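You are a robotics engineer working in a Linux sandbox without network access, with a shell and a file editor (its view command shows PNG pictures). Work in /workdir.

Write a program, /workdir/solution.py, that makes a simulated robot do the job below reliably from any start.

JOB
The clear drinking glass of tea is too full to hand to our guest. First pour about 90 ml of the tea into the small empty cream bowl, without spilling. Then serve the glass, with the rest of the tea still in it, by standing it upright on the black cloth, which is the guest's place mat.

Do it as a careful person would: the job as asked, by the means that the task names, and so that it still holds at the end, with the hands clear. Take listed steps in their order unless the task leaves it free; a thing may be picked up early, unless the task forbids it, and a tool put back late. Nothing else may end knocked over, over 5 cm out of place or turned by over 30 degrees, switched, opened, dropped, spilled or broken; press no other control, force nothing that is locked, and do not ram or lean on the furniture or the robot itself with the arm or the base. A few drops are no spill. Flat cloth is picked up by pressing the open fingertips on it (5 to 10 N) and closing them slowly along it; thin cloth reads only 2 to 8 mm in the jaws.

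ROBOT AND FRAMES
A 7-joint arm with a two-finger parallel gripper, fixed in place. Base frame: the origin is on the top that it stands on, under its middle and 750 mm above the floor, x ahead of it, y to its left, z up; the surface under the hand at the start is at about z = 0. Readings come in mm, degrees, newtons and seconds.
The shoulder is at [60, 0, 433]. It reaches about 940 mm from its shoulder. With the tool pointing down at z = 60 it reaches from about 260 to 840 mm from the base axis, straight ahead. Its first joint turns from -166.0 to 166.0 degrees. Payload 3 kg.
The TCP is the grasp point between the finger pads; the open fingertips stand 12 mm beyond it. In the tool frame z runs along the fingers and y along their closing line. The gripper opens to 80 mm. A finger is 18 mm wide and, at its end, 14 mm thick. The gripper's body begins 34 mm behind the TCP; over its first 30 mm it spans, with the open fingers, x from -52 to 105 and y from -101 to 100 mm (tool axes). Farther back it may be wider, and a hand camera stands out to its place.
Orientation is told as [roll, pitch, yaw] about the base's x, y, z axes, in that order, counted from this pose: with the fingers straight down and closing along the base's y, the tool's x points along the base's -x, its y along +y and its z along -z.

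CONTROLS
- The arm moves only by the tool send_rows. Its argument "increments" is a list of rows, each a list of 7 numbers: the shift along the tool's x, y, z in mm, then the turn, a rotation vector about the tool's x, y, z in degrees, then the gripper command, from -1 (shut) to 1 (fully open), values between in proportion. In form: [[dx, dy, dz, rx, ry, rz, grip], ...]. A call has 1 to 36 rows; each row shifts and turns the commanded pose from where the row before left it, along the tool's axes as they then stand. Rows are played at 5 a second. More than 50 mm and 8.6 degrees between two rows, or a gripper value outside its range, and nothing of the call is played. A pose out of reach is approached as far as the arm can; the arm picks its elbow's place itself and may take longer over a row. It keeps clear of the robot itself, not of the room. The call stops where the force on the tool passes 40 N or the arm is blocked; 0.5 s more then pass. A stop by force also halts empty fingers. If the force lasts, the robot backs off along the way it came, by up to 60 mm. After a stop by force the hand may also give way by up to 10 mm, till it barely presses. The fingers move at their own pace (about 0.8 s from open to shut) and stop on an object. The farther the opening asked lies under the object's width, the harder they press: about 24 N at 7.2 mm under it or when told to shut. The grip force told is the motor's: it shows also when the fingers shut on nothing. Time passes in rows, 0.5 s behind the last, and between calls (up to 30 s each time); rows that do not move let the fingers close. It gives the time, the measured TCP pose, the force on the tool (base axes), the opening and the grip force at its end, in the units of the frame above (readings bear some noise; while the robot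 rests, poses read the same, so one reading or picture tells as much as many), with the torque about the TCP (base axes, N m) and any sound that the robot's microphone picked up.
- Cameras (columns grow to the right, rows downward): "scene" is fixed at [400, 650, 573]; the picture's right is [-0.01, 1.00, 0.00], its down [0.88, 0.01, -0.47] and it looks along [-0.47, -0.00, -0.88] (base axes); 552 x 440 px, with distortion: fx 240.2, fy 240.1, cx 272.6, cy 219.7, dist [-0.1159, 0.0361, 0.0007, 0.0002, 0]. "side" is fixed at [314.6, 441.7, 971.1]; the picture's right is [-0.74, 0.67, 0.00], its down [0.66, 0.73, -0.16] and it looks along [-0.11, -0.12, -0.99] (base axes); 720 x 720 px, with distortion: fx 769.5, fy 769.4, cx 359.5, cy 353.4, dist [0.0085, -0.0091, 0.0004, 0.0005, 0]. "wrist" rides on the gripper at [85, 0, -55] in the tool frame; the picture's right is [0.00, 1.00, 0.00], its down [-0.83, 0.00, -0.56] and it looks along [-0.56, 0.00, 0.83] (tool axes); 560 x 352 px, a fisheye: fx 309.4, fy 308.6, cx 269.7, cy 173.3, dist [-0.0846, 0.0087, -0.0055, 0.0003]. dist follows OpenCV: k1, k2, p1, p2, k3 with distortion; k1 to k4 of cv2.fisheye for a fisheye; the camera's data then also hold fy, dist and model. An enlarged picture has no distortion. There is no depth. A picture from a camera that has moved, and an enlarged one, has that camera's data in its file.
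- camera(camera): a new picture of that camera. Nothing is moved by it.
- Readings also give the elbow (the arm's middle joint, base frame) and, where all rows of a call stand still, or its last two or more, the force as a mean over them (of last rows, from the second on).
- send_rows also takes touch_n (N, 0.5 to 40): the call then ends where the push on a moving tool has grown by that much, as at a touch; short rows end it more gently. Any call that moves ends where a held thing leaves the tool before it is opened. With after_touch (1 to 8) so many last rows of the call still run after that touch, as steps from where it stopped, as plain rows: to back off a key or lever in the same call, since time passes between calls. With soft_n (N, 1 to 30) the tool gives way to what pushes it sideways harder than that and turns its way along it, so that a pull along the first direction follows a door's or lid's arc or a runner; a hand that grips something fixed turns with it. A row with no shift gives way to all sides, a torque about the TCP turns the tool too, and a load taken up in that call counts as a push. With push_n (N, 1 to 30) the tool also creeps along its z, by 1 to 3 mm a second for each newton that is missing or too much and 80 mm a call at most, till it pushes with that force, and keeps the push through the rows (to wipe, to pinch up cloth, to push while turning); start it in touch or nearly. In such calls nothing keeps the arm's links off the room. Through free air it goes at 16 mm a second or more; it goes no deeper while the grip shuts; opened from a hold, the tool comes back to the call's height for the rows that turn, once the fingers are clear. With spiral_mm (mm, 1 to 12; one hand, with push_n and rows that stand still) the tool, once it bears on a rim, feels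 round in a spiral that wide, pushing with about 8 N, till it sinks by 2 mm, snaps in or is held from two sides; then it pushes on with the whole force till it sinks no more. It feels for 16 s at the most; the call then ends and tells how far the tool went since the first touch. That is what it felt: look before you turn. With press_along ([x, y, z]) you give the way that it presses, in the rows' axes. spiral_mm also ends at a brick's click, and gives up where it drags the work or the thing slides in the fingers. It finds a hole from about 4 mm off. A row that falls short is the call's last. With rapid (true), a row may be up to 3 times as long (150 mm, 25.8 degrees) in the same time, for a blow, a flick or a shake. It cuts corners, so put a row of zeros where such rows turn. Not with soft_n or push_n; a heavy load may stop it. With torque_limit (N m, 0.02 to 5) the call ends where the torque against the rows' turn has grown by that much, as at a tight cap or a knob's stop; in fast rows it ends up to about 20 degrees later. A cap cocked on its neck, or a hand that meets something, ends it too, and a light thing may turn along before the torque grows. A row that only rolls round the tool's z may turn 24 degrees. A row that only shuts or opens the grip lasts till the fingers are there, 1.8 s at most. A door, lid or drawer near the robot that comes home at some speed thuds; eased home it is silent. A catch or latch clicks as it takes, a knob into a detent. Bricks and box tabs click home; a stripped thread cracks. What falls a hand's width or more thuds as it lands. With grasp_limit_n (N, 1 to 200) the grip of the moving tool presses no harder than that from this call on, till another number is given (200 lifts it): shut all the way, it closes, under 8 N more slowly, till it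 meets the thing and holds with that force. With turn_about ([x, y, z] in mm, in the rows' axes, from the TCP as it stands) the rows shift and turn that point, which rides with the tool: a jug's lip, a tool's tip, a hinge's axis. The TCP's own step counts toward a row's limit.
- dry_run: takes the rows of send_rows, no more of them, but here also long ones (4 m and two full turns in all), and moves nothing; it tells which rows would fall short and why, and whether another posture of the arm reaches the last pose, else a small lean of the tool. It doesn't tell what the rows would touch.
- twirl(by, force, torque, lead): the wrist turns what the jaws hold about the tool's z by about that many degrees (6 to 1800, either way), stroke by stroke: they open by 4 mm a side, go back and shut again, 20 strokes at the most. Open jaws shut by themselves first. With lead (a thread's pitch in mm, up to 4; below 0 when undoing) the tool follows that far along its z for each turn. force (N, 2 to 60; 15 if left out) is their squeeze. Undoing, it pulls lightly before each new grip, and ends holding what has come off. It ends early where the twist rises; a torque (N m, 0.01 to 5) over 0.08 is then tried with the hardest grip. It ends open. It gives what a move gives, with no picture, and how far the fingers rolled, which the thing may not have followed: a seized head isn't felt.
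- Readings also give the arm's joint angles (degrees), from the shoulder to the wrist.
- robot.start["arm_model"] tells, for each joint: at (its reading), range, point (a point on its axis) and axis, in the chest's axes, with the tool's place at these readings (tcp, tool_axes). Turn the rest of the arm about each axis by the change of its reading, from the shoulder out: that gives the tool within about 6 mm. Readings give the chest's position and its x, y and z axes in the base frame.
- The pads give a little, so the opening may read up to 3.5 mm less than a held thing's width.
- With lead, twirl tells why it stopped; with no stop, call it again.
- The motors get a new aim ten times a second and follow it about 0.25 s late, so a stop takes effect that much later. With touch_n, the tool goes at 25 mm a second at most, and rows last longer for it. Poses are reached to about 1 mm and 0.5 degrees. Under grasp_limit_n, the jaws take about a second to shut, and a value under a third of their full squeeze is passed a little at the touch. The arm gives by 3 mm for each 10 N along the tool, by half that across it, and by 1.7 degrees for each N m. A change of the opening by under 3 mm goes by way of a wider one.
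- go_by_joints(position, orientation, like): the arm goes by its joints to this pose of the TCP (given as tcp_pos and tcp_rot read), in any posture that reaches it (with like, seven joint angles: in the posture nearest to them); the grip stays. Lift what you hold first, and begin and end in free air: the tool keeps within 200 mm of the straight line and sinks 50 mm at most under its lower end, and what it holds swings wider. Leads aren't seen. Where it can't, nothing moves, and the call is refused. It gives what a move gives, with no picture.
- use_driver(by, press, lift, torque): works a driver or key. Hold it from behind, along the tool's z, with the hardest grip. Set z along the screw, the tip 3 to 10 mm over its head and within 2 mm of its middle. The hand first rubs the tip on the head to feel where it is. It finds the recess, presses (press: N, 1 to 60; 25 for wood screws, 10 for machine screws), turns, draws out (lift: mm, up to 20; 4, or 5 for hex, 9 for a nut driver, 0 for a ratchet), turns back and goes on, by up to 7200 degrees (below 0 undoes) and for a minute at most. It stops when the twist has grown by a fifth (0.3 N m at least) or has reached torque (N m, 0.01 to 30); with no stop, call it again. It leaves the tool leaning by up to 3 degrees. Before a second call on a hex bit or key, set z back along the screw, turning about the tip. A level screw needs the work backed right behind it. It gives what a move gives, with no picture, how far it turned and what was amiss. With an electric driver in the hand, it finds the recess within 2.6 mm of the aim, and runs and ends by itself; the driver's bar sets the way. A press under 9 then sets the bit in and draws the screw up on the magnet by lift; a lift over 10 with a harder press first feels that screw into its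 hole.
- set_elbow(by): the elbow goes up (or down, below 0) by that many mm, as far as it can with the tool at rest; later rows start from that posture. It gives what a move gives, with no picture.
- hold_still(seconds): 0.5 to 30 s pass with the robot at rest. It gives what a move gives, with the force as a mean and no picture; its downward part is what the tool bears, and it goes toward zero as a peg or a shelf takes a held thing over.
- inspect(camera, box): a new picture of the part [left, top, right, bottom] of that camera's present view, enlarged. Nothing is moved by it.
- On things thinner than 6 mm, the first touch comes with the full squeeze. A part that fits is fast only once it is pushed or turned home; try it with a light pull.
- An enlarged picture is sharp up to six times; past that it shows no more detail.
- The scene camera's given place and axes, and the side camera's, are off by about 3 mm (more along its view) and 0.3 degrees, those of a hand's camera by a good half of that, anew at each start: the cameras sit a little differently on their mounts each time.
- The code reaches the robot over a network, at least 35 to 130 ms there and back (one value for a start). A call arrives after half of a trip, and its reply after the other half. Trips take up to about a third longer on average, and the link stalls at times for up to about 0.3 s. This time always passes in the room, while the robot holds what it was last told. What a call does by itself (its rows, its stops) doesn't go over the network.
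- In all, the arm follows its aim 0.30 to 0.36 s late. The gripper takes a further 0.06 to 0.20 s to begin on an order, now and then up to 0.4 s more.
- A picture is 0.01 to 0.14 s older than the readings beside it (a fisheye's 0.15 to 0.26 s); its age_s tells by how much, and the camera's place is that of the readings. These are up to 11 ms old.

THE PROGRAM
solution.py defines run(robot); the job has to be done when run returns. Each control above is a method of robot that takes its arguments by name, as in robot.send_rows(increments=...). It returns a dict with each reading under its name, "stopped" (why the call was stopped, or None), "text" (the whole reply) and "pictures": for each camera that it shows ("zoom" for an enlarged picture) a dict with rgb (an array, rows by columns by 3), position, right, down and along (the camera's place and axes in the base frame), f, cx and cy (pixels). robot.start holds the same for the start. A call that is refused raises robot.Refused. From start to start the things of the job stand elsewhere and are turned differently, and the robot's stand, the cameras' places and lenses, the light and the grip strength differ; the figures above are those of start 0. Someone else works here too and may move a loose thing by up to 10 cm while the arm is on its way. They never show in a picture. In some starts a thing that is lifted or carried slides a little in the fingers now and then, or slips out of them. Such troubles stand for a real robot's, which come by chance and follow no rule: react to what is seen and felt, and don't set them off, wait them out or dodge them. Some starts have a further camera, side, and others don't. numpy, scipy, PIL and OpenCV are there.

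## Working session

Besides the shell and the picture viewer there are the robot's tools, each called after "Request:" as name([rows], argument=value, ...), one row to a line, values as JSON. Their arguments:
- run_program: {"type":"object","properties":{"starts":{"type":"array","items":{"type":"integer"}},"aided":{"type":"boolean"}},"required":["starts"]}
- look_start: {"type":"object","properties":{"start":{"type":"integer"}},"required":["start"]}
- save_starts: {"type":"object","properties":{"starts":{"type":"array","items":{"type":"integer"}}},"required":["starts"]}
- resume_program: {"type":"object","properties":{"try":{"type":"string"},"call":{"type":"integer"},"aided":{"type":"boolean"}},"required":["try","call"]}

Start 0 reads:
t: 0.0
tcp_pos: [97.7, 543.9, 282.9]
tcp_rot: [0.0, 0.0, 0.0]
wrist_force: [0.4, -0.2, 0.3]
moment: [-0.01, 0.02, 0.01]
width: 80.2
grip_force: 0.1
joint angles: [91.2, 11.5, -5.2, 127.7, 1.6, 40.9, 85.0]
elbow: [63.7, 147.1, 726.5]
chest position: [-0.1, 0.1, 433.0]
chest axes: [[1.0, -0.0002, 0.0], [0.0002, 1.0, 0.0], [0.0, 0.0, 1.0]]
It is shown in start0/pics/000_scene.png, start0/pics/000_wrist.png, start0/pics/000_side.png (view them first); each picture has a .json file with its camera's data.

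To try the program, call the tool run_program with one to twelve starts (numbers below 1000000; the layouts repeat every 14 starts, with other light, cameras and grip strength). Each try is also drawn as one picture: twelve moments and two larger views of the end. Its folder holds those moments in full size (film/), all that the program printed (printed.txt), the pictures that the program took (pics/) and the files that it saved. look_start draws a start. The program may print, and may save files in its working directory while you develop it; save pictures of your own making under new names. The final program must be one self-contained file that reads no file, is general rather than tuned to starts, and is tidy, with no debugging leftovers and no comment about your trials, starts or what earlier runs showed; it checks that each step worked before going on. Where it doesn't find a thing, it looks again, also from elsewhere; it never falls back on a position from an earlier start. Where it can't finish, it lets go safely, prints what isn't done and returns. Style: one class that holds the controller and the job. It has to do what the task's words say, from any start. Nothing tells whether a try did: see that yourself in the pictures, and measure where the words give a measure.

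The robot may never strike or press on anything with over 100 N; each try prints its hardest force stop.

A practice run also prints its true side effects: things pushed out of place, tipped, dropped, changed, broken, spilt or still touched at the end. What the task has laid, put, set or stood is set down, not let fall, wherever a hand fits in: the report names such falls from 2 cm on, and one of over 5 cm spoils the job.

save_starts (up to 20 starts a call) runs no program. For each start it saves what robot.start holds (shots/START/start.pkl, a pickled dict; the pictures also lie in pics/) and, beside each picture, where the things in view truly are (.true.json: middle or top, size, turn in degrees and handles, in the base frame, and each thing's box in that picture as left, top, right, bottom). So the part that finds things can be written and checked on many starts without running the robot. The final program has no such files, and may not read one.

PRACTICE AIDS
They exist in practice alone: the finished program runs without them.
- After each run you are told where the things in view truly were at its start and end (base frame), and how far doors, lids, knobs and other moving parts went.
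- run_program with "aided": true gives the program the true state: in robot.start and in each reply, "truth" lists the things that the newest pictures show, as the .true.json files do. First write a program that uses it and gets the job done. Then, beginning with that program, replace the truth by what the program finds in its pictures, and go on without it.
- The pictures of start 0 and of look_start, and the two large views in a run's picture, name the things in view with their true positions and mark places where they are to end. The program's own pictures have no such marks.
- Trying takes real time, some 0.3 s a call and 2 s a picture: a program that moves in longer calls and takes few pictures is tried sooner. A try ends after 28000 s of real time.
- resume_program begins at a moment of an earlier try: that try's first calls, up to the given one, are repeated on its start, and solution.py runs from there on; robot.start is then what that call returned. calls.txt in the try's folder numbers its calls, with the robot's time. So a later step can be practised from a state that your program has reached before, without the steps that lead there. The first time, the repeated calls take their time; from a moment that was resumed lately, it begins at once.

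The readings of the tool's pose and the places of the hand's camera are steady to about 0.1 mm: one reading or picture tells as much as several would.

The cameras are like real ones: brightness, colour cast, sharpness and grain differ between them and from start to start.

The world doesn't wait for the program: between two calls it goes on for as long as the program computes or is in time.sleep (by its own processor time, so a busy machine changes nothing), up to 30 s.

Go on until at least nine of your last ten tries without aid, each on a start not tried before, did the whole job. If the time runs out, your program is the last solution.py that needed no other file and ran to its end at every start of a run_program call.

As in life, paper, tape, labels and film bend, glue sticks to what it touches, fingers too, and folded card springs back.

```bash
cd /workdir; ls -laR . | head -50; cat start0/pics/*.json; nproc; free -g; python3 -c "import sys, cv2, scipy, numpy; print(sys.version, cv2.__version__, scipy.__version__, numpy.__version__)"
```

```text
.:
total 16
drwxr-xr-x  4 agent agent 4096 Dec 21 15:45 .
drwxr-xr-x 22 root  root  4096 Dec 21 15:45 ..
drwxr-xr-x  2 agent agent 4096 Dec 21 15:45 pics
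drwxr-xr-x  3 agent agent 4096 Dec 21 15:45 start0

./pics:
total 8
drwxr-xr-x 2 agent agent 4096 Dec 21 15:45 .
drwxr-xr-x 4 agent agent 4096 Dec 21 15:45 ..

./start0:
total 12
drwxr-xr-x 3 agent agent 4096 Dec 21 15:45 .
drwxr-xr-x 4 agent agent 4096 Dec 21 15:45 ..
drwxr-xr-x 2 agent agent 4096 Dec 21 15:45 pics

./start0/pics:
total 1228
drwxr-xr-x 2 agent agent   4096 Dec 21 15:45 .
drwxr-xr-x 3 agent agent   4096 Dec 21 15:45 ..
-rw-r--r-- 1 agent agent    272 Jan  1  1970 000_scene.json
-rw-r--r-- 1 agent agent 335672 Jan  1  1970 000_scene.png
-rw-r--r-- 1 agent agent    273 Jan  1  1970 000_side.json
-rw-r--r-- 1 agent agent 634862 Jan  1  1970 000_side.png
-rw-r--r-- 1 agent agent    269 Jan  1  1970 000_wrist.json
-rw-r--r-- 1 agent agent 262584 Jan  1  1970 000_wrist.png
{"position": [400.0, 650.0, 573.0], "right": [-0.0103, 0.9999, 0.0], "down": [0.8807, 0.009, -0.4736], "along": [-0.4735, -0.0049, -0.8808], "f": 240.2, "cx": 272.6, "cy": 219.7, "fy": 240.1, "dist": [-0.1159, 0.0361, 0.0007, 0.0002, 0], "model": "radial", "age_s": 0.028}{"position": [314.6, 441.7, 971.1], "right": [-0.7391, 0.6736, 0.0], "down": [0.6648, 0.7294, -0.1611], "along": [-0.1085, -0.1191, -0.9869], "f": 769.5, "cx": 359.5, "cy": 353.4, "fy": 769.4, "dist": [0.0085, -0.0091, 0.0004, 0.0005, 0], "model": "radial", "age_s": 0.032}{"position": [11.9, 544.4, 338.5], "right": [0.0017, 1.0, 0.0006], "down": [0.8275, -0.0017, 0.5614], "along": [0.5614, -0.0005, -0.8275], "f": 309.4, "cx": 269.7, "cy": 173.3, "fy": 308.6, "dist": [-0.0846, 0.0087, -0.0055, 0.0003], "model": "fisheye", "age_s": 0.184}2
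               total        used        free      shared  buff/cache   available
Mem:               3           0           3           0           0           3
Swap:              0           0           0
3.13.15 (main, Aug  5 2026, 12:25:43) [GCC 15.3.0] 4.12.0 1.16.1 2.3.5
```

View /workdir/start0/pics/000_scene.png

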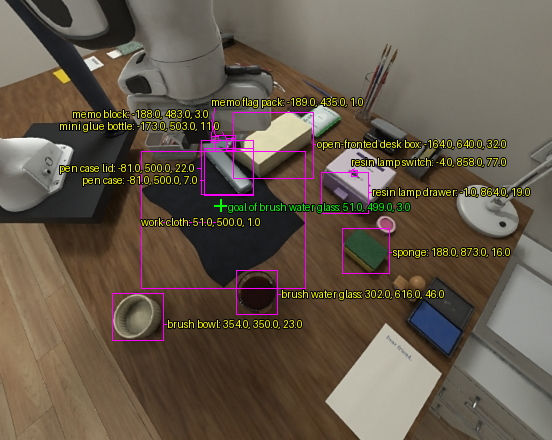

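View /workdir/start0/pics/000_wrist.png

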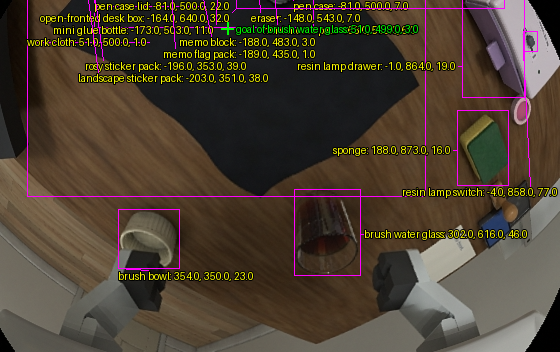

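View /workdir/start0/pics/000_side.png

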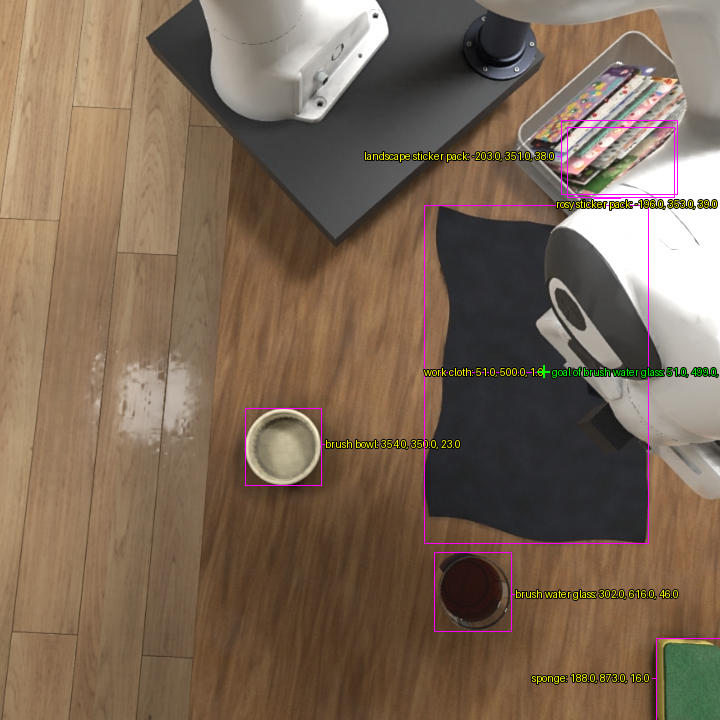

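Request:
save_starts(starts=[0,1,2,3,4,5,6,7,8,9,10,11,12,13,14,15,16,17,18,19])

```text
shots/0: start.pkl, pics/000_scene.true.json, pics/000_wrist.true.json, pics/000_side.true.json
shots/1: start.pkl, pics/000_scene.true.json, pics/000_wrist.true.json, pics/000_side.true.json
shots/2: start.pkl, pics/000_scene.true.json, pics/000_wrist.true.json, pics/000_side.true.json
shots/3: start.pkl, pics/000_scene.true.json, pics/000_wrist.true.json, pics/000_side.true.json
shots/4: start.pkl, pics/000_scene.true.json, pics/000_wrist.true.json, pics/000_side.true.json
shots/5: start.pkl, pics/000_scene.true.json, pics/000_wrist.true.json, pics/000_side.true.json
shots/6: start.pkl, pics/000_scene.true.json, pics/000_wrist.true.json, pics/000_side.true.json
shots/7: start.pkl, pics/000_scene.true.json, pics/000_wrist.true.json, pics/000_side.true.json
shots/8: start.pkl, pics/000_scene.true.json, pics/000_wrist.true.json, pics/000_side.true.json
shots/9: start.pkl, pics/000_scene.true.json, pics/000_wrist.true.json, pics/000_side.true.json
shots/10: start.pkl, pics/000_scene.true.json, pics/000_wrist.true.json, pics/000_side.true.json
shots/11: start.pkl, pics/000_scene.true.json, pics/000_wrist.true.json, pics/000_side.true.json
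shots/12: start.pkl, pics/000_scene.true.json, pics/000_wrist.true.json, pics/000_side.true.json
shots/13: start.pkl, pics/000_scene.true.json, pics/000_wrist.true.json, pics/000_side.true.json
shots/14: start.pkl, pics/000_scene.true.json, pics/000_wrist.true.json, pics/000_side.true.json
shots/15: start.pkl, pics/000_scene.true.json, pics/000_wrist.true.json, pics/000_side.true.json
shots/16: start.pkl, pics/000_scene.true.json, pics/000_wrist.true.json, pics/000_side.true.json
shots/17: start.pkl, pics/000_scene.true.json, pics/000_wrist.true.json, pics/000_side.true.json
shots/18: start.pkl, pics/000_scene.true.json, pics/000_wrist.true.json, pics/000_side.true.json
shots/19: start.pkl, pics/000_scene.true.json, pics/000_wrist.true.json, pics/000_side.true.json
```

```bash
cd /workdir; ls -R shots/0 shots/1; cat shots/0/pics/000_scene.true.json; echo; python3 -c "
import pickle
d=pickle.load(open('shots/0/start.pkl','rb'))
for k,v in d.items():
    if k=='pictures':
        for c,p in v.items(): print(c,{a:(b if a!='rgb' else b.shape) for a,b in p.items()})
    else: print(k,v)
"
```

```text
shots/0:
pics
start.pkl

shots/0/pics:
000_scene.json
000_scene.png
000_scene.true.json
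000_side.json
000_side.png
000_side.true.json
000_wrist.json
000_wrist.png
000_wrist.true.json

shots/1:
pics
start.pkl

shots/1/pics:
000_scene.json
000_scene.png
000_scene.true.json
000_side.json
000_side.png
000_side.true.json
000_wrist.json
000_wrist.png
000_wrist.true.json
{"time_s": 0.0, "things": [{"name": "brush water glass", "centre": [302.0, 616.0, 46.0], "size": [80.0, 78.0, 92.0], "yaw": 122.0, "tilt": 0, "foot_top_z": [0.0, 92.0], "box": [236, 270, 277, 314]}, {"name": "brush bowl", "centre": [354.0, 350.0, 23.0], "size": [90.0, 88.0, 46.0], "yaw": 77.0, "tilt": 0, "foot_top_z": [0.0, 46.0], "box": [112, 293, 163, 340]}, {"name": "work cloth", "centre": [51.0, 500.0, 1.0], "corners": [[-173.0, 449.0, 1.0], [-3.0, 248.0, 3.0], [279.0, 532.0, 4.0], [107.0, 732.0, 1.0]], "top_z": 5.0, "box": [141, 151, 305, 288]}, {"name": "pen case lid", "centre": [-81.0, 500.0, 22.0], "handles": [[-66.0, 481.0, 14.0]], "moves": "turns", "axis": [-0.79, -0.62, 0.0], "pivot": [-96.0, 519.0, 12.0], "now": -0.0, "shut_open": [0.0, 115.0], "box": [201, 140, 253, 194]}, {"name": "pen case", "centre": [-81.0, 500.0, 7.0], "size": [234.0, 74.0, 11.0], "yaw": 45.0, "tilt": 0, "foot_top_z": [1.0, 13.0], "box": [204, 148, 253, 195]}, {"name": "eraser", "centre": [-148.0, 543.0, 7.0], "size": [34.0, 14.0, 8.0], "yaw": 63.0, "tilt": 0, "foot_top_z": [3.0, 11.0]}, {"name": "open-fronted desk box", "centre": [-164.0, 640.0, 32.0], "size": [128.0, 221.0, 64.0], "yaw": 44.0, "tilt": 0, "foot_top_z": [0.0, 64.0], "box": [233, 112, 313, 178]}, {"name": "mini memo pad", "centre": [-166.0, 559.0, 6.0], "size": [35.0, 27.0, 6.0], "yaw": 63.0, "tilt": 0, "foot_top_z": [3.0, 9.0]}, {"name": "resin lamp switch", "centre": [-4.0, 858.0, 77.0], "handles": [[-4.0, 858.0, 77.0]], "moves": "slides", "axis":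 [0.71, 0.71, 0.0], "now": 0.0, "shut_open": [0.0, 12.0], "box": [351, 170, 357, 176]}, {"name": "mini glue bottle", "centre": [-173.0, 503.0, 11.0], "size": [53.0, 13.0, 13.0], "yaw": -21.0, "tilt": 0, "foot_top_z": [5.0, 18.0], "box": [226, 138, 235, 150]}, {"name": "memo block", "centre": [-188.0, 483.0, 3.0], "size": [45.0, 52.0, 5.0], "yaw": -29.0, "tilt": 0, "foot_top_z": [0.0, 5.0], "box": [215, 135, 235, 151]}, {"name": "memo flag pack", "centre": [-189.0, 435.0, 1.0], "size": [64.0, 21.0, 1.0], "yaw": -26.0, "tilt": 0, "foot_top_z": [0.0, 1.0], "box": [211, 136, 218, 142]}, {"name": "resin lamp drawer", "centre": [-1.0, 864.0, 19.0], "handles": [[38.0, 824.0, 39.0]], "moves": "slides", "axis": [0.71, -0.71, 0.0], "now": 0.0, "shut_open": [0.0, 105.0], "box": [321, 172, 368, 213]}, {"name": "rosy sticker pack", "centre": [-196.0, 353.0, 39.0], "size": [135.0, 95.0, 1.0], "yaw": 0.0, "tilt": 48, "foot_top_z": [3.0, 75.0]}, {"name": "landscape sticker pack", "centre": [-203.0, 351.0, 38.0], "size": [138.0, 94.0, 1.0], "yaw": 0.0, "tilt": 48, "foot_top_z": [3.0, 74.0]}, {"name": "sponge", "centre": [188.0, 873.0, 16.0], "corners": [[198.0, 926.0, 3.0], [135.0, 863.0, 3.0], [177.0, 820.0, 3.0], [240.0, 884.0, 29.0]], "top_z": 32.0, "box": [342, 228, 389, 273]}]}
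stopped None
text t: 0.0
tcp_pos: [97.7, 543.9, 282.9]
tcp_rot: [0.0, 0.0, 0.0]
wrist_force: [0.4, -0.2, 0.3]
moment: [-0.01, 0.02, 0.01]
width: 80.2
grip_force: 0.1
joint angles: [91.2, 11.5, -5.2, 127.7, 1.6, 40.9, 85.0]
elbow: [63.7, 147.1, 726.5]
chest position: [-0.1, 0.1, 433.0]
chest axes: [[1.0, -0.0002, 0.0], [0.0002, 1.0, 0.0], [0.0, 0.0, 1.0]]
t 0.0
tcp_pos [97.7, 543.9, 282.9]
tcp_rot [0.0, 0.0, 0.0]
wrist_force [0.4, -0.2, 0.3]
moment [-0.01, 0.02, 0.01]
width 80.2
grip_force 0.1
joint angles [91.2, 11.5, -5.2, 127.7, 1.6, 40.9, 85.0]
elbow [63.7, 147.1, 726.5]
chest position [-0.1, 0.1, 433.0]
chest axes [[1.0, -0.0002, 0.0], [0.0002, 1.0, 0.0], [0.0, 0.0, 1.0]]
scene {'position': array([400., 650., 573.]), 'right': array([-0.0103,  0.9999,  0.    ]), 'down': array([ 0.8807,  0.009 , -0.4736]), 'along': array([-0.4735, -0.0049, -0.8808]), 'f': 240.2, 'cx': 272.6, 'cy': 219.7, 'fy': 240.1, 'dist': array([-0.1159,  0.0361,  0.0007,  0.0002,  0.    ]), 'model': 'radial', 'age_s': 0.028, 'rgb': (440, 552, 3)}
wrist {'position': array([ 11.9, 544.4, 338.5]), 'right': array([1.7e-03, 1.0e+00, 6.0e-04]), 'down': array([ 0.8275, -0.0017,  0.5614]), 'along': array([ 5.614e-01, -5.000e-04, -8.275e-01]), 'f': 309.4, 'cx': 269.7, 'cy': 173.3, 'fy': 308.6, 'dist': array([-0.0846,  0.0087, -0.0055,  0.0003]), 'model': 'fisheye', 'age_s': 0.184, 'rgb': (352, 560, 3)}
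side {'position': array([314.6, 441.7, 971.1]), 'right': array([-0.7391,  0.6736,  0.    ]), 'down': array([ 0.6648,  0.7294, -0.1611]), 'along': array([-0.1085, -0.1191, -0.9869]), 'f': 769.5, 'cx': 359.5, 'cy': 353.4, 'fy': 769.4, 'dist': array([ 0.0085, -0.0091,  0.0004,  0.0005,  0.    ]), 'model': 'radial', 'age_s': 0.032, 'rgb': (720, 720, 3)}
arm_model {'at': [91.2, 11.51, -5.16, 127.67, 1.57, 40.88, 84.98], 'range': [[-164.0, 164.0], [-99.0, 99.0], [-164.0, 164.0], [6.0, 174.0], [-164.0, 164.0], [-33.0, 179.0], [-209.0, 119.0]], 'point': [[60.0, 0.0, 0.0], [60.0, 0.0, 0.0], [58.7, 63.0, 309.7], [64.4, 143.7, 293.3], [89.7, 456.3, 57.0], [89.7, 456.3, 57.0], [97.4, 544.0, -50.0]], 'axis': [[0.0, 0.0, 1.0], [-0.9998, -0.021, 0.0], [-0.0042, 0.1994, 0.9799], [-0.9976, 0.0672, -0.0179], [0.0575, 0.652, -0.756], [-0.9961, 0.0879, 0.0], [0.0, 0.0001, -1.0]], 'slides': [False, False, False, False, False, False, False], 'tcp': [97.4, 544.0, -150.0], 'tool_axes': [[-1.0, 0.0003, 0.0], [0.0003, 1.0, 0.0001], [0.0, 0.0001, -1.0]]}
```

```bash
cd /workdir; mkdir -p dev; cat > dev/summ.py <<'E'
import pickle,json,sys,glob,numpy as np
for s in sorted(int(p.split('/')[1]) for p in glob.glob('shots/*')):
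    d=pickle.load(open(f'shots/{s}/start.pkl','rb'))
    th={}
    for f in glob.glob(f'shots/{s}/pics/*.true.json'):
        for t in json.load(open(f))['things']: th[t['name']]=t
    print(s,list(d['pictures']),d['tcp_pos'],d['tcp_rot'],d['joint angles'],d['chest position'], d['pictures']['scene']['position'], d['pictures'].get('side',{}).get('position'))
    for n in th:
        if any(k in n for k in('glass','bowl','cloth')) or n=='pen case':
            t=th[n]; print('    ',n,t['centre'],t.get('size'),t.get('yaw'),t.get('corners'),t.get('foot_top_z'))
E
python3 dev/summ.py
python3 - <<'E'
import cv2,numpy as np
ims=[cv2.imread(f'/workdir/shots/{s}/pics/000_scene.png') for s in range(20)]
print([i.shape for i in ims])
ims=[cv2.resize(i,(552,440)) for i in ims]
for k in range(2):
    cv2.imwrite(f'/workdir/dev/m{k}.png',np.vstack([np.hstack(ims[k*9+r*3:k*9+r*3+3]) for r in range(3)]))
E
```

```text
0 ['scene', 'wrist', 'side'] [97.7, 543.9, 282.9] [0.0, 0.0, 0.0] [91.2, 11.5, -5.2, 127.7, 1.6, 40.9, 85.0] [-0.1, 0.1, 433.0] [400. 650. 573.] [314.6 441.7 971.1]
     brush water glass [302.0, 616.0, 46.0] [80.0, 78.0, 92.0] 122.0 None [0.0, 92.0]
     brush bowl [354.0, 350.0, 23.0] [90.0, 88.0, 46.0] 77.0 None [0.0, 46.0]
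     work cloth [51.0, 500.0, 1.0] None None [[-173.0, 449.0, 1.0], [-3.0, 248.0, 3.0], [279.0, 532.0, 4.0], [107.0, 732.0, 1.0]] None
     pen case [-81.0, 500.0, 7.0] [234.0, 74.0, 11.0] 45.0 None [1.0, 13.0]
1 ['scene', 'wrist', 'side'] [110.3, 529.6, 292.8] [0.0, 0.0, 0.0] [84.5, 8.5, 0.0, 130.2, 0.0, 41.3, 84.6] [-0.1, -0.2, 433.1] [400. 650. 573.] [450.8 328.8 978.3]
     brush water glass [313.0, 746.0, 46.0] [80.0, 78.0, 92.0] 131.0 None [0.0, 92.0]
     brush bowl [210.0, 363.0, 23.0] [90.0, 88.0, 46.0] -134.0 None [0.0, 46.0]
     work cloth [51.0, 500.0, 1.0] None None [[-173.0, 449.0, 1.0], [-4.0, 248.0, 3.0], [279.0, 532.0, 4.0], [107.0, 732.0, 1.0]] None
     pen case [-81.0, 500.0, 7.0] [234.0, 74.0, 11.0] 45.0 None [1.0, 13.0]
2 ['scene', 'wrist', 'side'] [26.9, 427.2, 295.3] [0.0, 0.0, 0.0] [58.6, -9.1, 36.8, 149.8, 8.8, 37.9, 88.0] [0.1, -0.0, 433.1] [400. 650. 573.] [332.8 366.5 986.1]
     brush water glass [388.0, 670.0, 46.0] [80.0, 78.0, 92.0] 156.0 None [0.0, 92.0]
     brush bowl [363.0, 409.0, 23.0] [90.0, 88.0, 46.0] 81.0 None [0.0, 46.0]
     work cloth [122.0, 499.0, 1.0] None None [[-103.0, 449.0, 1.0], [67.0, 248.0, 3.0], [350.0, 532.0, 4.0], [177.0, 732.0, 1.0]] None
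     pen case [-11.0, 500.0, 7.0] [234.0, 74.0, 11.0] 45.0 None [1.0, 13.0]
3 ['scene', 'wrist', 'side'] [442.1, 343.4, 326.0] [0.0, 0.0, 0.0] [41.5, 2.3, 0.5, 132.5, 0.0, 45.1, 42.0] [0.1, -0.2, 433.1] [220. 650. 733.] [ 182.4  535.7 1013.8]
     brush water glass [335.0, 701.0, 46.0] [80.0, 78.0, 92.0] 37.0 None [0.0, 92.0]
     brush bowl [378.0, 470.0, 23.0] [90.0, 88.0, 46.0] 110.0 None [0.0, 46.0]
     work cloth [51.0, 500.0, 1.0] None None [[-173.0, 449.0, 1.0], [-3.0, 248.0, 3.0], [279.0, 532.0, 4.0], [107.0, 732.0, 1.0]] None
4 ['scene', 'wrist', 'side'] [160.2, 429.5, 373.6] [0.0, 0.0, 0.0] [74.6, -14.0, 2.2, 143.2, 0.7, 50.8, 76.4] [-0.0, 0.0, 433.0] [400.  650.  732.9] [121.6 686.5 966.6]
     brush water glass [288.0, 715.0, 46.0] [80.0, 78.0, 92.0] -140.0 None [0.0, 92.0]
     brush bowl [256.0, 400.0, 23.0] [90.0, 88.0, 46.0] 143.0 None [0.0, 46.0]
     work cloth [51.0, 500.0, 1.0] None None [[-173.0, 449.0, 1.0], [-3.0, 248.0, 3.0], [279.0, 532.0, 4.0], [107.0, 732.0, 1.0]] None
     pen case [-81.0, 500.0, 7.0] [234.0, 74.0, 11.0] 45.0 None [1.0, 13.0]
5 ['scene', 'wrist', 'side'] [-53.9, 406.9, 328.0] [0.0, 0.0, 0.0] [63.7, -16.7, 42.8, 149.0, 16.2, 44.5, 93.6] [0.0, 0.1, 432.9] [400. 650. 573.] [ 133.1  488.  1024.4]
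     brush water glass [349.0, 765.0, 46.0] [80.0, 78.0, 92.0] -83.0 None [0.0, 92.0]
     brush bowl [335.0, 433.0, 23.0] [90.0, 88.0, 46.0] -29.0 None [0.0, 46.0]
     work cloth [86.0, 535.0, 1.0] None None [[-138.0, 484.0, 1.0], [32.0, 283.0, 3.0], [315.0, 567.0, 4.0], [142.0, 767.0, 1.0]] None
6 ['scene', 'wrist', 'side'] [295.1, 411.9, 315.8] [0.0, 0.0, 0.0] [58.3, -2.7, 1.9, 140.6, 0.1, 42.1, 60.2] [0.1, 0.0, 433.0] [ 50. 650. 733.] [ 191.9  692.6 1024.9]
     brush water glass [339.0, 773.0, 46.0] [80.0, 78.0, 92.0] 161.0 None [0.0, 92.0]
     brush bowl [300.0, 393.0, 23.0] [90.0, 88.0, 46.0] 129.0 None [0.0, 46.0]
     work cloth [51.0, 500.0, 1.0] None None [[-173.0, 449.0, 1.0], [-3.0, 248.0, 3.0], [279.0, 532.0, 4.0], [107.0, 732.0, 1.0]] None
7 ['scene', 'wrist', 'side'] [-133.4, 439.8, 312.1] [0.1, 0.1, 0.1] [101.3, -1.3, 12.4, 139.6, 0.5, 41.6, 113.3] [-0.1, -0.2, 432.9] [400. 650. 733.] [268.5 443.7 997.7]
     brush water glass [306.0, 675.0, 46.0] [80.0, 78.0, 92.0] 47.0 None [0.0, 92.0]
     brush bowl [306.0, 399.0, 23.0] [90.0, 88.0, 46.0] -139.0 None [0.0, 46.0]
     work cloth [86.0, 535.0, 1.0] None None [[-138.0, 484.0, 1.0], [32.0, 283.0, 3.0], [315.0, 567.0, 4.0], [142.0, 767.0, 1.0]] None
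8 ['scene', 'wrist', 'side'] [-10.0, 457.9, 289.8] [0.0, 0.0, 0.0] [88.6, -1.3, 10.1, 143.7, 0.4, 37.6, 98.4] [0.1, 0.0, 432.9] [220. 650. 573.] [455.9 168.5 971.8]
     brush water glass [291.0, 701.0, 46.0] [80.0, 78.0, 92.0] -80.0 None [0.0, 92.0]
     brush bowl [397.0, 379.0, 23.0] [90.0, 88.0, 46.0] -112.0 None [0.0, 46.0]
     work cloth [51.0, 500.0, 1.0] None None [[-173.0, 449.0, 1.0], [-3.0, 248.0, 3.0], [279.0, 532.0, 4.0], [107.0, 732.0, 1.0]] None
     pen case [-81.0, 500.0, 7.0] [234.0, 74.0, 11.0] 45.0 None [1.0, 13.0]
9 ['scene', 'wrist', 'side'] [-184.3, 489.3, 298.8] [0.0, 0.0, 0.0] [129.6, 10.3, -13.2, 126.8, 3.4, 43.2, 114.1] [-0.1, 0.1, 433.0] [220. 650. 733.] [ 231.2  729.6 1002.7]
     brush water glass [229.0, 765.0, 46.0] [80.0, 78.0, 92.0] -95.0 None [0.0, 92.0]
     brush bowl [395.0, 416.0, 23.0] [90.0, 88.0, 46.0] -163.0 None [0.0, 46.0]
     work cloth [51.0, 500.0, 1.0] None None [[-173.0, 449.0, 1.0], [-3.0, 248.0, 3.0], [279.0, 532.0, 4.0], [107.0, 732.0, 1.0]] None
10 ['scene', 'wrist', 'side'] [91.4, 537.1, 302.9] [0.0, 0.0, 0.0] [88.2, 8.3, -1.5, 128.6, 0.3, 43.1, 86.4] [-0.2, -0.0, 433.2] [400. 650. 573.] [411.4 221.9 962.4]
     brush water glass [206.0, 750.0, 46.0] [80.0, 78.0, 92.0] 118.0 None [0.0, 92.0]
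     brush bowl [378.0, 474.0, 23.0] [90.0, 88.0, 46.0] 133.0 None [0.0, 46.0]
     work cloth [51.0, 500.0, 1.0] None None [[-173.0, 449.0, 1.0], [-3.0, 248.0, 3.0], [279.0, 532.0, 4.0], [107.0, 732.0, 1.0]] None
     pen case [-81.0, 500.0, 7.0] [234.0, 74.0, 11.0] 45.0 None [1.0, 13.0]
11 ['scene', 'wrist', 'side'] [-50.1, 517.5, 358.4] [0.0, 0.0, 0.0] [102.4, 1.8, -0.3, 127.7, 0.0, 50.5, 102.0] [0.1, 0.2, 433.1] [400. 500. 733.] [ 258.1  248.2 1014.4]
     brush water glass [359.0, 751.0, 46.0] [80.0, 78.0, 92.0] -159.0 None [0.0, 92.0]
     brush bowl [377.0, 392.0, 23.0] [90.0, 88.0, 46.0] 133.0 None [0.0, 46.0]
     work cloth [51.0, 500.0, 1.0] None None [[-173.0, 449.0, 1.0], [-3.0, 248.0, 3.0], [279.0, 532.0, 4.0], [107.0, 732.0, 1.0]] None
     pen case [-81.0, 500.0, 7.0] [234.0, 74.0, 11.0] 45.0 None [1.0, 13.0]
12 ['scene', 'wrist', 'side'] [274.3, 407.6, 334.8] [0.0, 0.0, 0.0] [58.8, -7.0, 3.5, 142.2, 0.6, 44.7, 61.8] [0.2, 0.1, 432.9] [400.  650.  572.9] [ 375.8  785.  1400.2]
     brush water glass [318.0, 827.0, 46.0] [80.0, 78.0, 92.0] -71.0 None [0.0, 92.0]
     brush bowl [374.0, 373.0, 23.0] [90.0, 88.0, 46.0] 164.0 None [0.0, 46.0]
     work cloth [51.0, 500.0, 1.0] None None [[-173.0, 449.0, 1.0], [-4.0, 248.0, 3.0], [279.0, 532.0, 4.0], [107.0, 732.0, 1.0]] None
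13 ['scene', 'wrist', 'side'] [336.7, -237.2, 335.8] [0.0, 0.0, 0.0] [-40.6, -24.2, 0.0, 159.0, 0.0, 45.2, -40.7] [0.1, 0.1, 433.0] [  50. -650.  573.] [ 751.3 -390.6 1046.3]
     brush water glass [825.0, -412.0, 46.0] [80.0, 78.0, 92.0] -78.0 None [0.0, 92.0]
     brush bowl [448.0, -491.0, 23.0] [90.0, 88.0, 46.0] 146.0 None [0.0, 46.0]
     work cloth [500.0, -121.0, 1.0] None None [[449.0, 103.0, 1.0], [248.0, -67.0, 3.0], [532.0, -350.0, 4.0], [732.0, -177.0, 1.0]] None
     pen case [500.0, 11.0, 7.0] [234.0, 74.0, 11.0] -45.0 None [1.0, 13.0]
14 ['scene', 'wrist', 'side'] [-158.8, 478.2, 312.7] [0.0, 0.0, 0.0] [127.6, 5.6, -13.0, 130.7, 1.8, 43.9, 113.3] [-0.1, -0.0, 433.2] [220. 650. 733.] [260.2 213.9 967.1]
     brush water glass [302.0, 616.0, 46.0] [80.0, 78.0, 92.0] 122.0 None [0.0, 92.0]
     brush bowl [354.0, 350.0, 23.0] [90.0, 88.0, 46.0] 77.0 None [0.0, 46.0]
     work cloth [51.0, 500.0, 1.0] None None [[-173.0, 449.0, 1.0], [-3.0, 248.0, 3.0], [279.0, 532.0, 4.0], [107.0, 732.0, 1.0]] None
15 ['scene', 'wrist', 'side'] [220.0, 432.3, 355.8] [0.0, 0.0, 0.0] [65.9, -9.0, 3.8, 140.9, 0.8, 48.1, 69.1] [0.1, 0.0, 433.1] [ 50. 650. 573.] [-200.4  314.2 1289. ]
     brush water glass [313.0, 746.0, 46.0] [80.0, 78.0, 92.0] 131.0 None [0.0, 92.0]
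     brush bowl [210.0, 363.0, 23.0] [90.0, 88.0, 46.0] -134.0 None [0.0, 46.0]
     work cloth [51.0, 500.0, 1.0] None None [[-173.0, 449.0, 1.0], [-3.0, 248.0, 3.0], [279.0, 532.0, 4.0], [107.0, 732.0, 1.0]] None
16 ['scene', 'wrist', 'side'] [451.4, 177.7, 374.5] [0.0, 0.0, 0.0] [22.4, -16.1, 2.0, 145.1, 0.7, 50.9, 23.9] [0.0, -0.0, 433.0] [ 50. 650. 733.] [ 24.6 458.6 972.1]
     brush water glass [388.0, 670.0, 46.0] [80.0, 78.0, 92.0] 156.0 None [0.0, 92.0]
     brush bowl [363.0, 409.0, 23.0] [90.0, 88.0, 46.0] 81.0 None [0.0, 46.0]
     work cloth [122.0, 499.0, 1.0] None None [[-103.0, 449.0, 1.0], [67.0, 248.0, 3.0], [350.0, 532.0, 4.0], [177.0, 732.0, 1.0]] None
17 ['scene', 'wrist', 'side'] [490.1, 270.3, 281.8] [0.0, 0.0, 0.0] [32.0, 6.3, 0.1, 135.2, 0.0, 38.5, 32.2] [0.1, 0.2, 432.8] [220.  650.  732.9] [ 340.8  367.4 1043.7]
     brush water glass [335.0, 701.0, 46.0] [80.0, 78.0, 92.0] 37.0 None [0.0, 92.0]
     brush bowl [378.0, 470.0, 23.0] [90.0, 88.0, 46.0] 110.0 None [0.0, 46.0]
     work cloth [51.0, 500.0, 1.0] None None [[-173.0, 449.0, 1.0], [-3.0, 248.0, 3.0], [279.0, 532.0, 4.0], [107.0, 732.0, 1.0]] None
18 ['scene', 'wrist', 'side'] [339.6, 401.6, 350.5] [0.0, 0.0, 0.0] [52.9, -3.8, 2.3, 136.0, 0.2, 47.9, 55.0] [0.0, -0.2, 432.9] [ 50. 650. 733.] [197.5 708.9 963.5]
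     brush water glass [288.0, 715.0, 46.0] [80.0, 78.0, 92.0] -140.0 None [0.0, 92.0]
     brush bowl [256.0, 400.0, 23.0] [90.0, 88.0, 46.0] 143.0 None [0.0, 46.0]
     work cloth [51.0, 500.0, 1.0] None None [[-173.0, 449.0, 1.0], [-3.0, 248.0, 3.0], [279.0, 532.0, 4.0], [107.0, 732.0, 1.0]] None
19 ['scene', 'wrist', 'side'] [416.7, 156.8, 303.1] [0.0, 0.0, 0.0] [22.2, -15.0, 1.6, 156.5, 0.7, 38.5, 23.3] [0.0, -0.1, 433.1] [ 50. 650. 733.] [ 302.8  259.6 1061.9]
     brush water glass [349.0, 765.0, 46.0] [80.0, 78.0, 92.0] -83.0 None [0.0, 92.0]
     brush bowl [335.0, 433.0, 23.0] [90.0, 88.0, 46.0] -29.0 None [0.0, 46.0]
     work cloth [86.0, 535.0, 1.0] None None [[-138.0, 484.0, 1.0], [32.0, 283.0, 3.0], [315.0, 567.0, 4.0], [142.0, 767.0, 1.0]] None
[(440, 552, 3), (440, 552, 3), (440, 552, 3), (440, 552, 3), (440, 552, 3), (440, 552, 3), (440, 552, 3), (440, 552, 3), (440, 552, 3), (440, 552, 3), (440, 552, 3), (440, 552, 3), (440, 552, 3), (440, 552, 3), (440, 552, 3), (440, 552, 3), (440, 552, 3), (440, 552, 3), (440, 552, 3), (440, 552, 3)]
```

View /workdir/dev/m0.png

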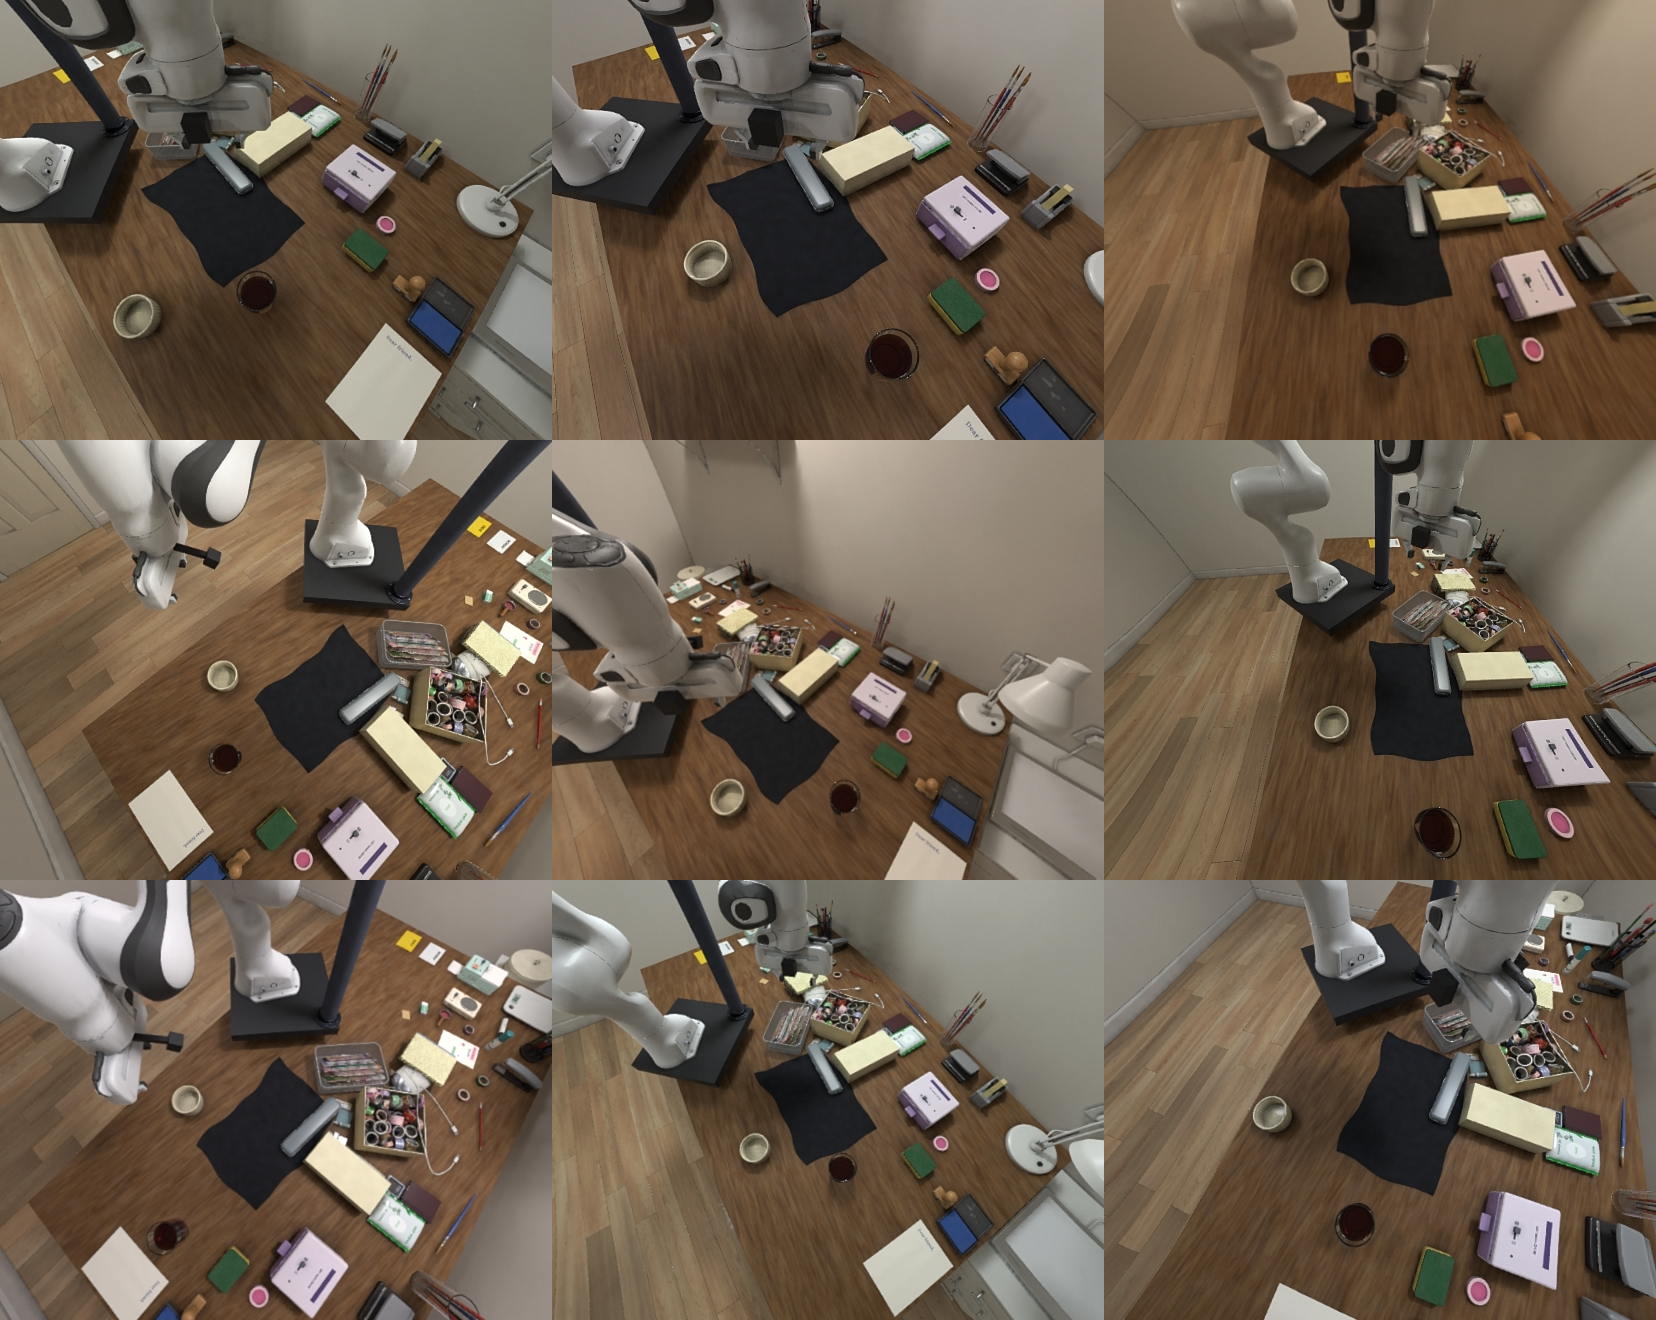

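View /workdir/dev/m1.png

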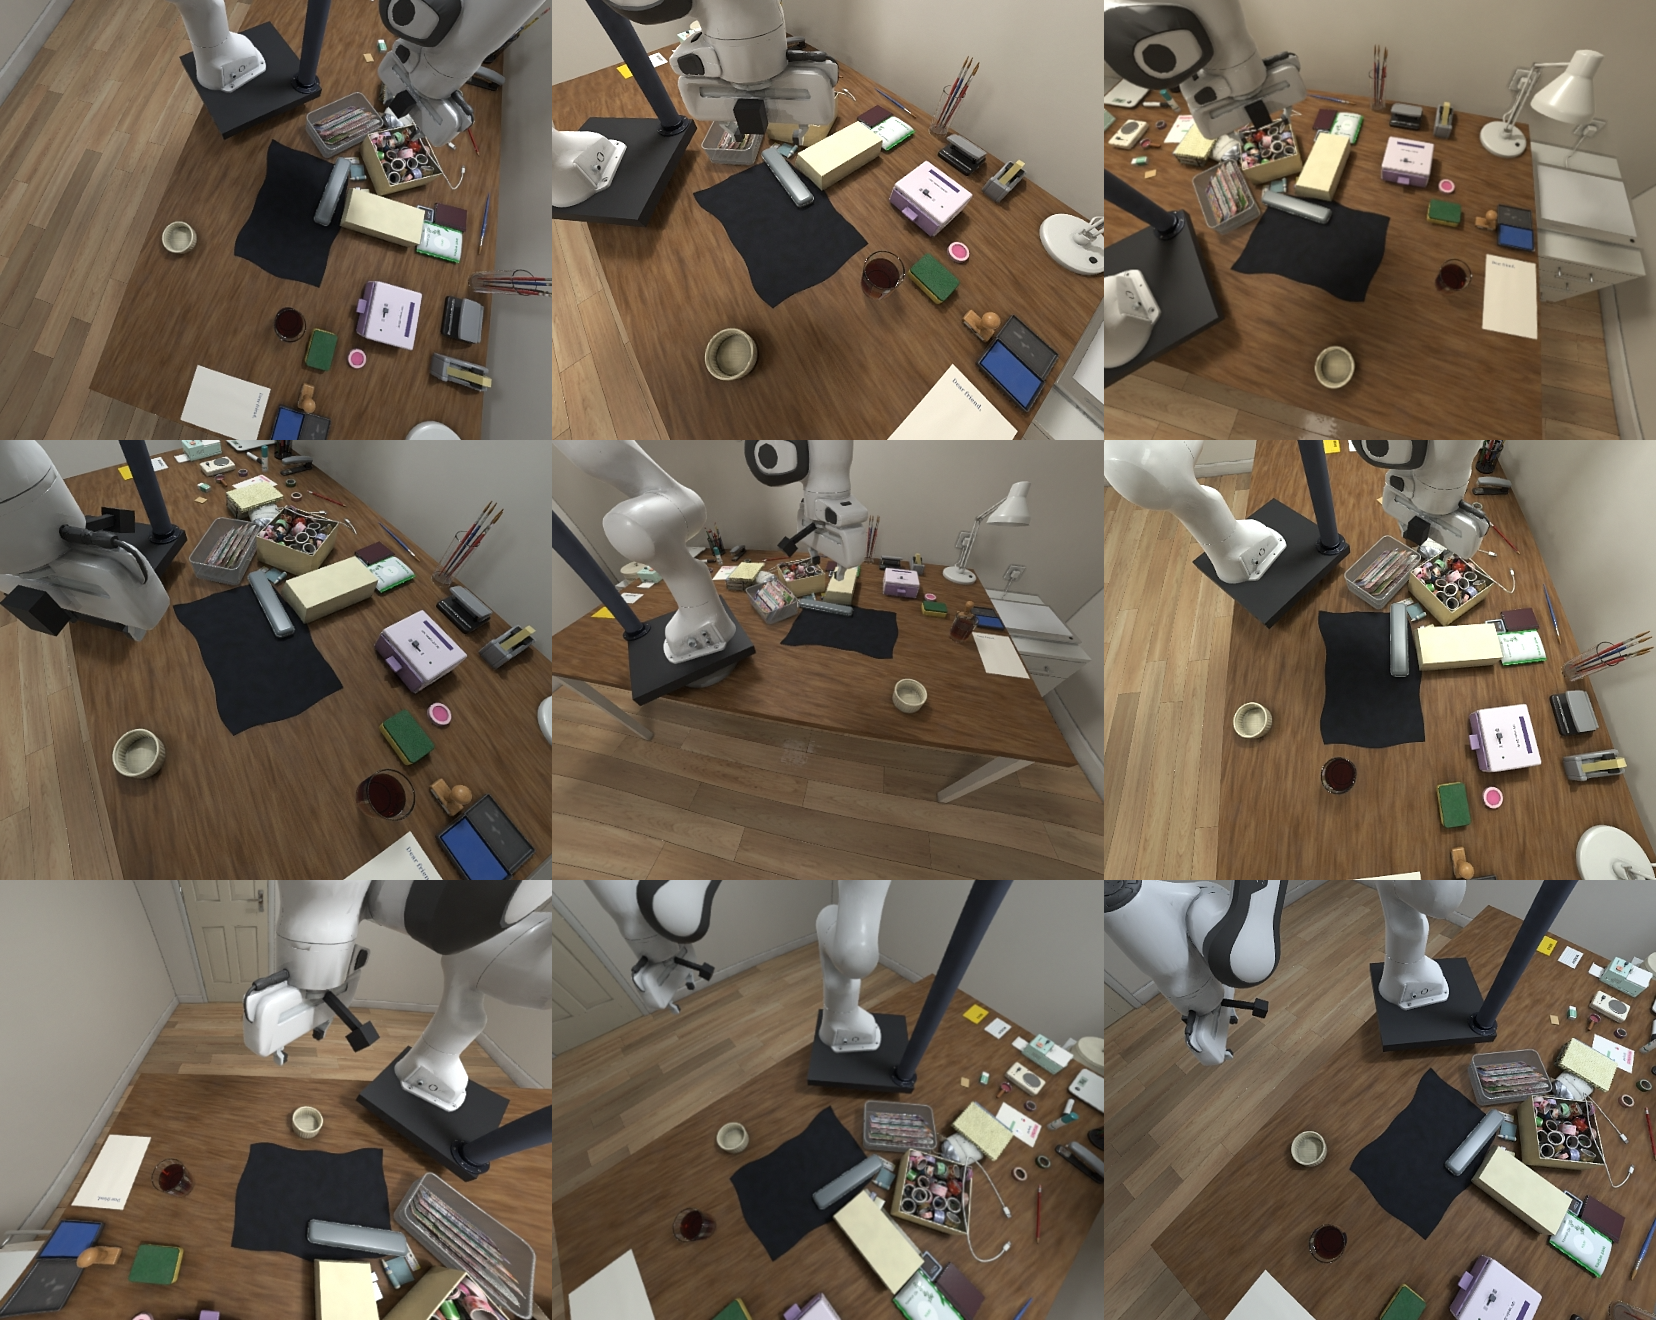

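```bash
cd /workdir; python3 - <<'E'
import cv2,numpy as np,json
ims=[cv2.imread(f'/workdir/shots/{s}/pics/000_side.png') for s in range(20)]
print([i.shape for i in ims])
ims=[cv2.resize(i,(400,400)) for i in ims]
cv2.imwrite(f'/workdir/dev/m0.png',np.vstack([np.hstack(ims[r*5:r*5+5]) for r in range(4)]))
out=[]
for s in range(20):
  for c in('wrist','side','scene'):
    for t in json.load(open(f'shots/{s}/pics/000_{c}.true.json'))['things']:
        if 'glass' in t['name'] and 'box' in t:
            b=t['box'];im=cv2.imread(f'shots/{s}/pics/000_{c}.png')
            cx,cy=(b[0]+b[2])//2,(b[1]+b[3])//2;r=max(b[2]-b[0],b[3]-b[1])*0.65
            out.append(cv2.resize(cv2.getRectSubPix(im,(int(2*r),int(2*r)),(cx,cy)),(200,200),interpolation=cv2.INTER_CUBIC))
while len(out)%8: out.append(out[0]*0)
cv2.imwrite('dev/m1.png',np.vstack([np.hstack(out[i:i+8]) for i in range(0,len(out),8)]))
E
```

```text
[(720, 720, 3), (720, 720, 3), (720, 720, 3), (720, 720, 3), (720, 720, 3), (720, 720, 3), (720, 720, 3), (720, 720, 3), (720, 720, 3), (720, 720, 3), (720, 720, 3), (720, 720, 3), (720, 720, 3), (720, 720, 3), (720, 720, 3), (720, 720, 3), (720, 720, 3), (720, 720, 3), (720, 720, 3), (720, 720, 3)]
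```

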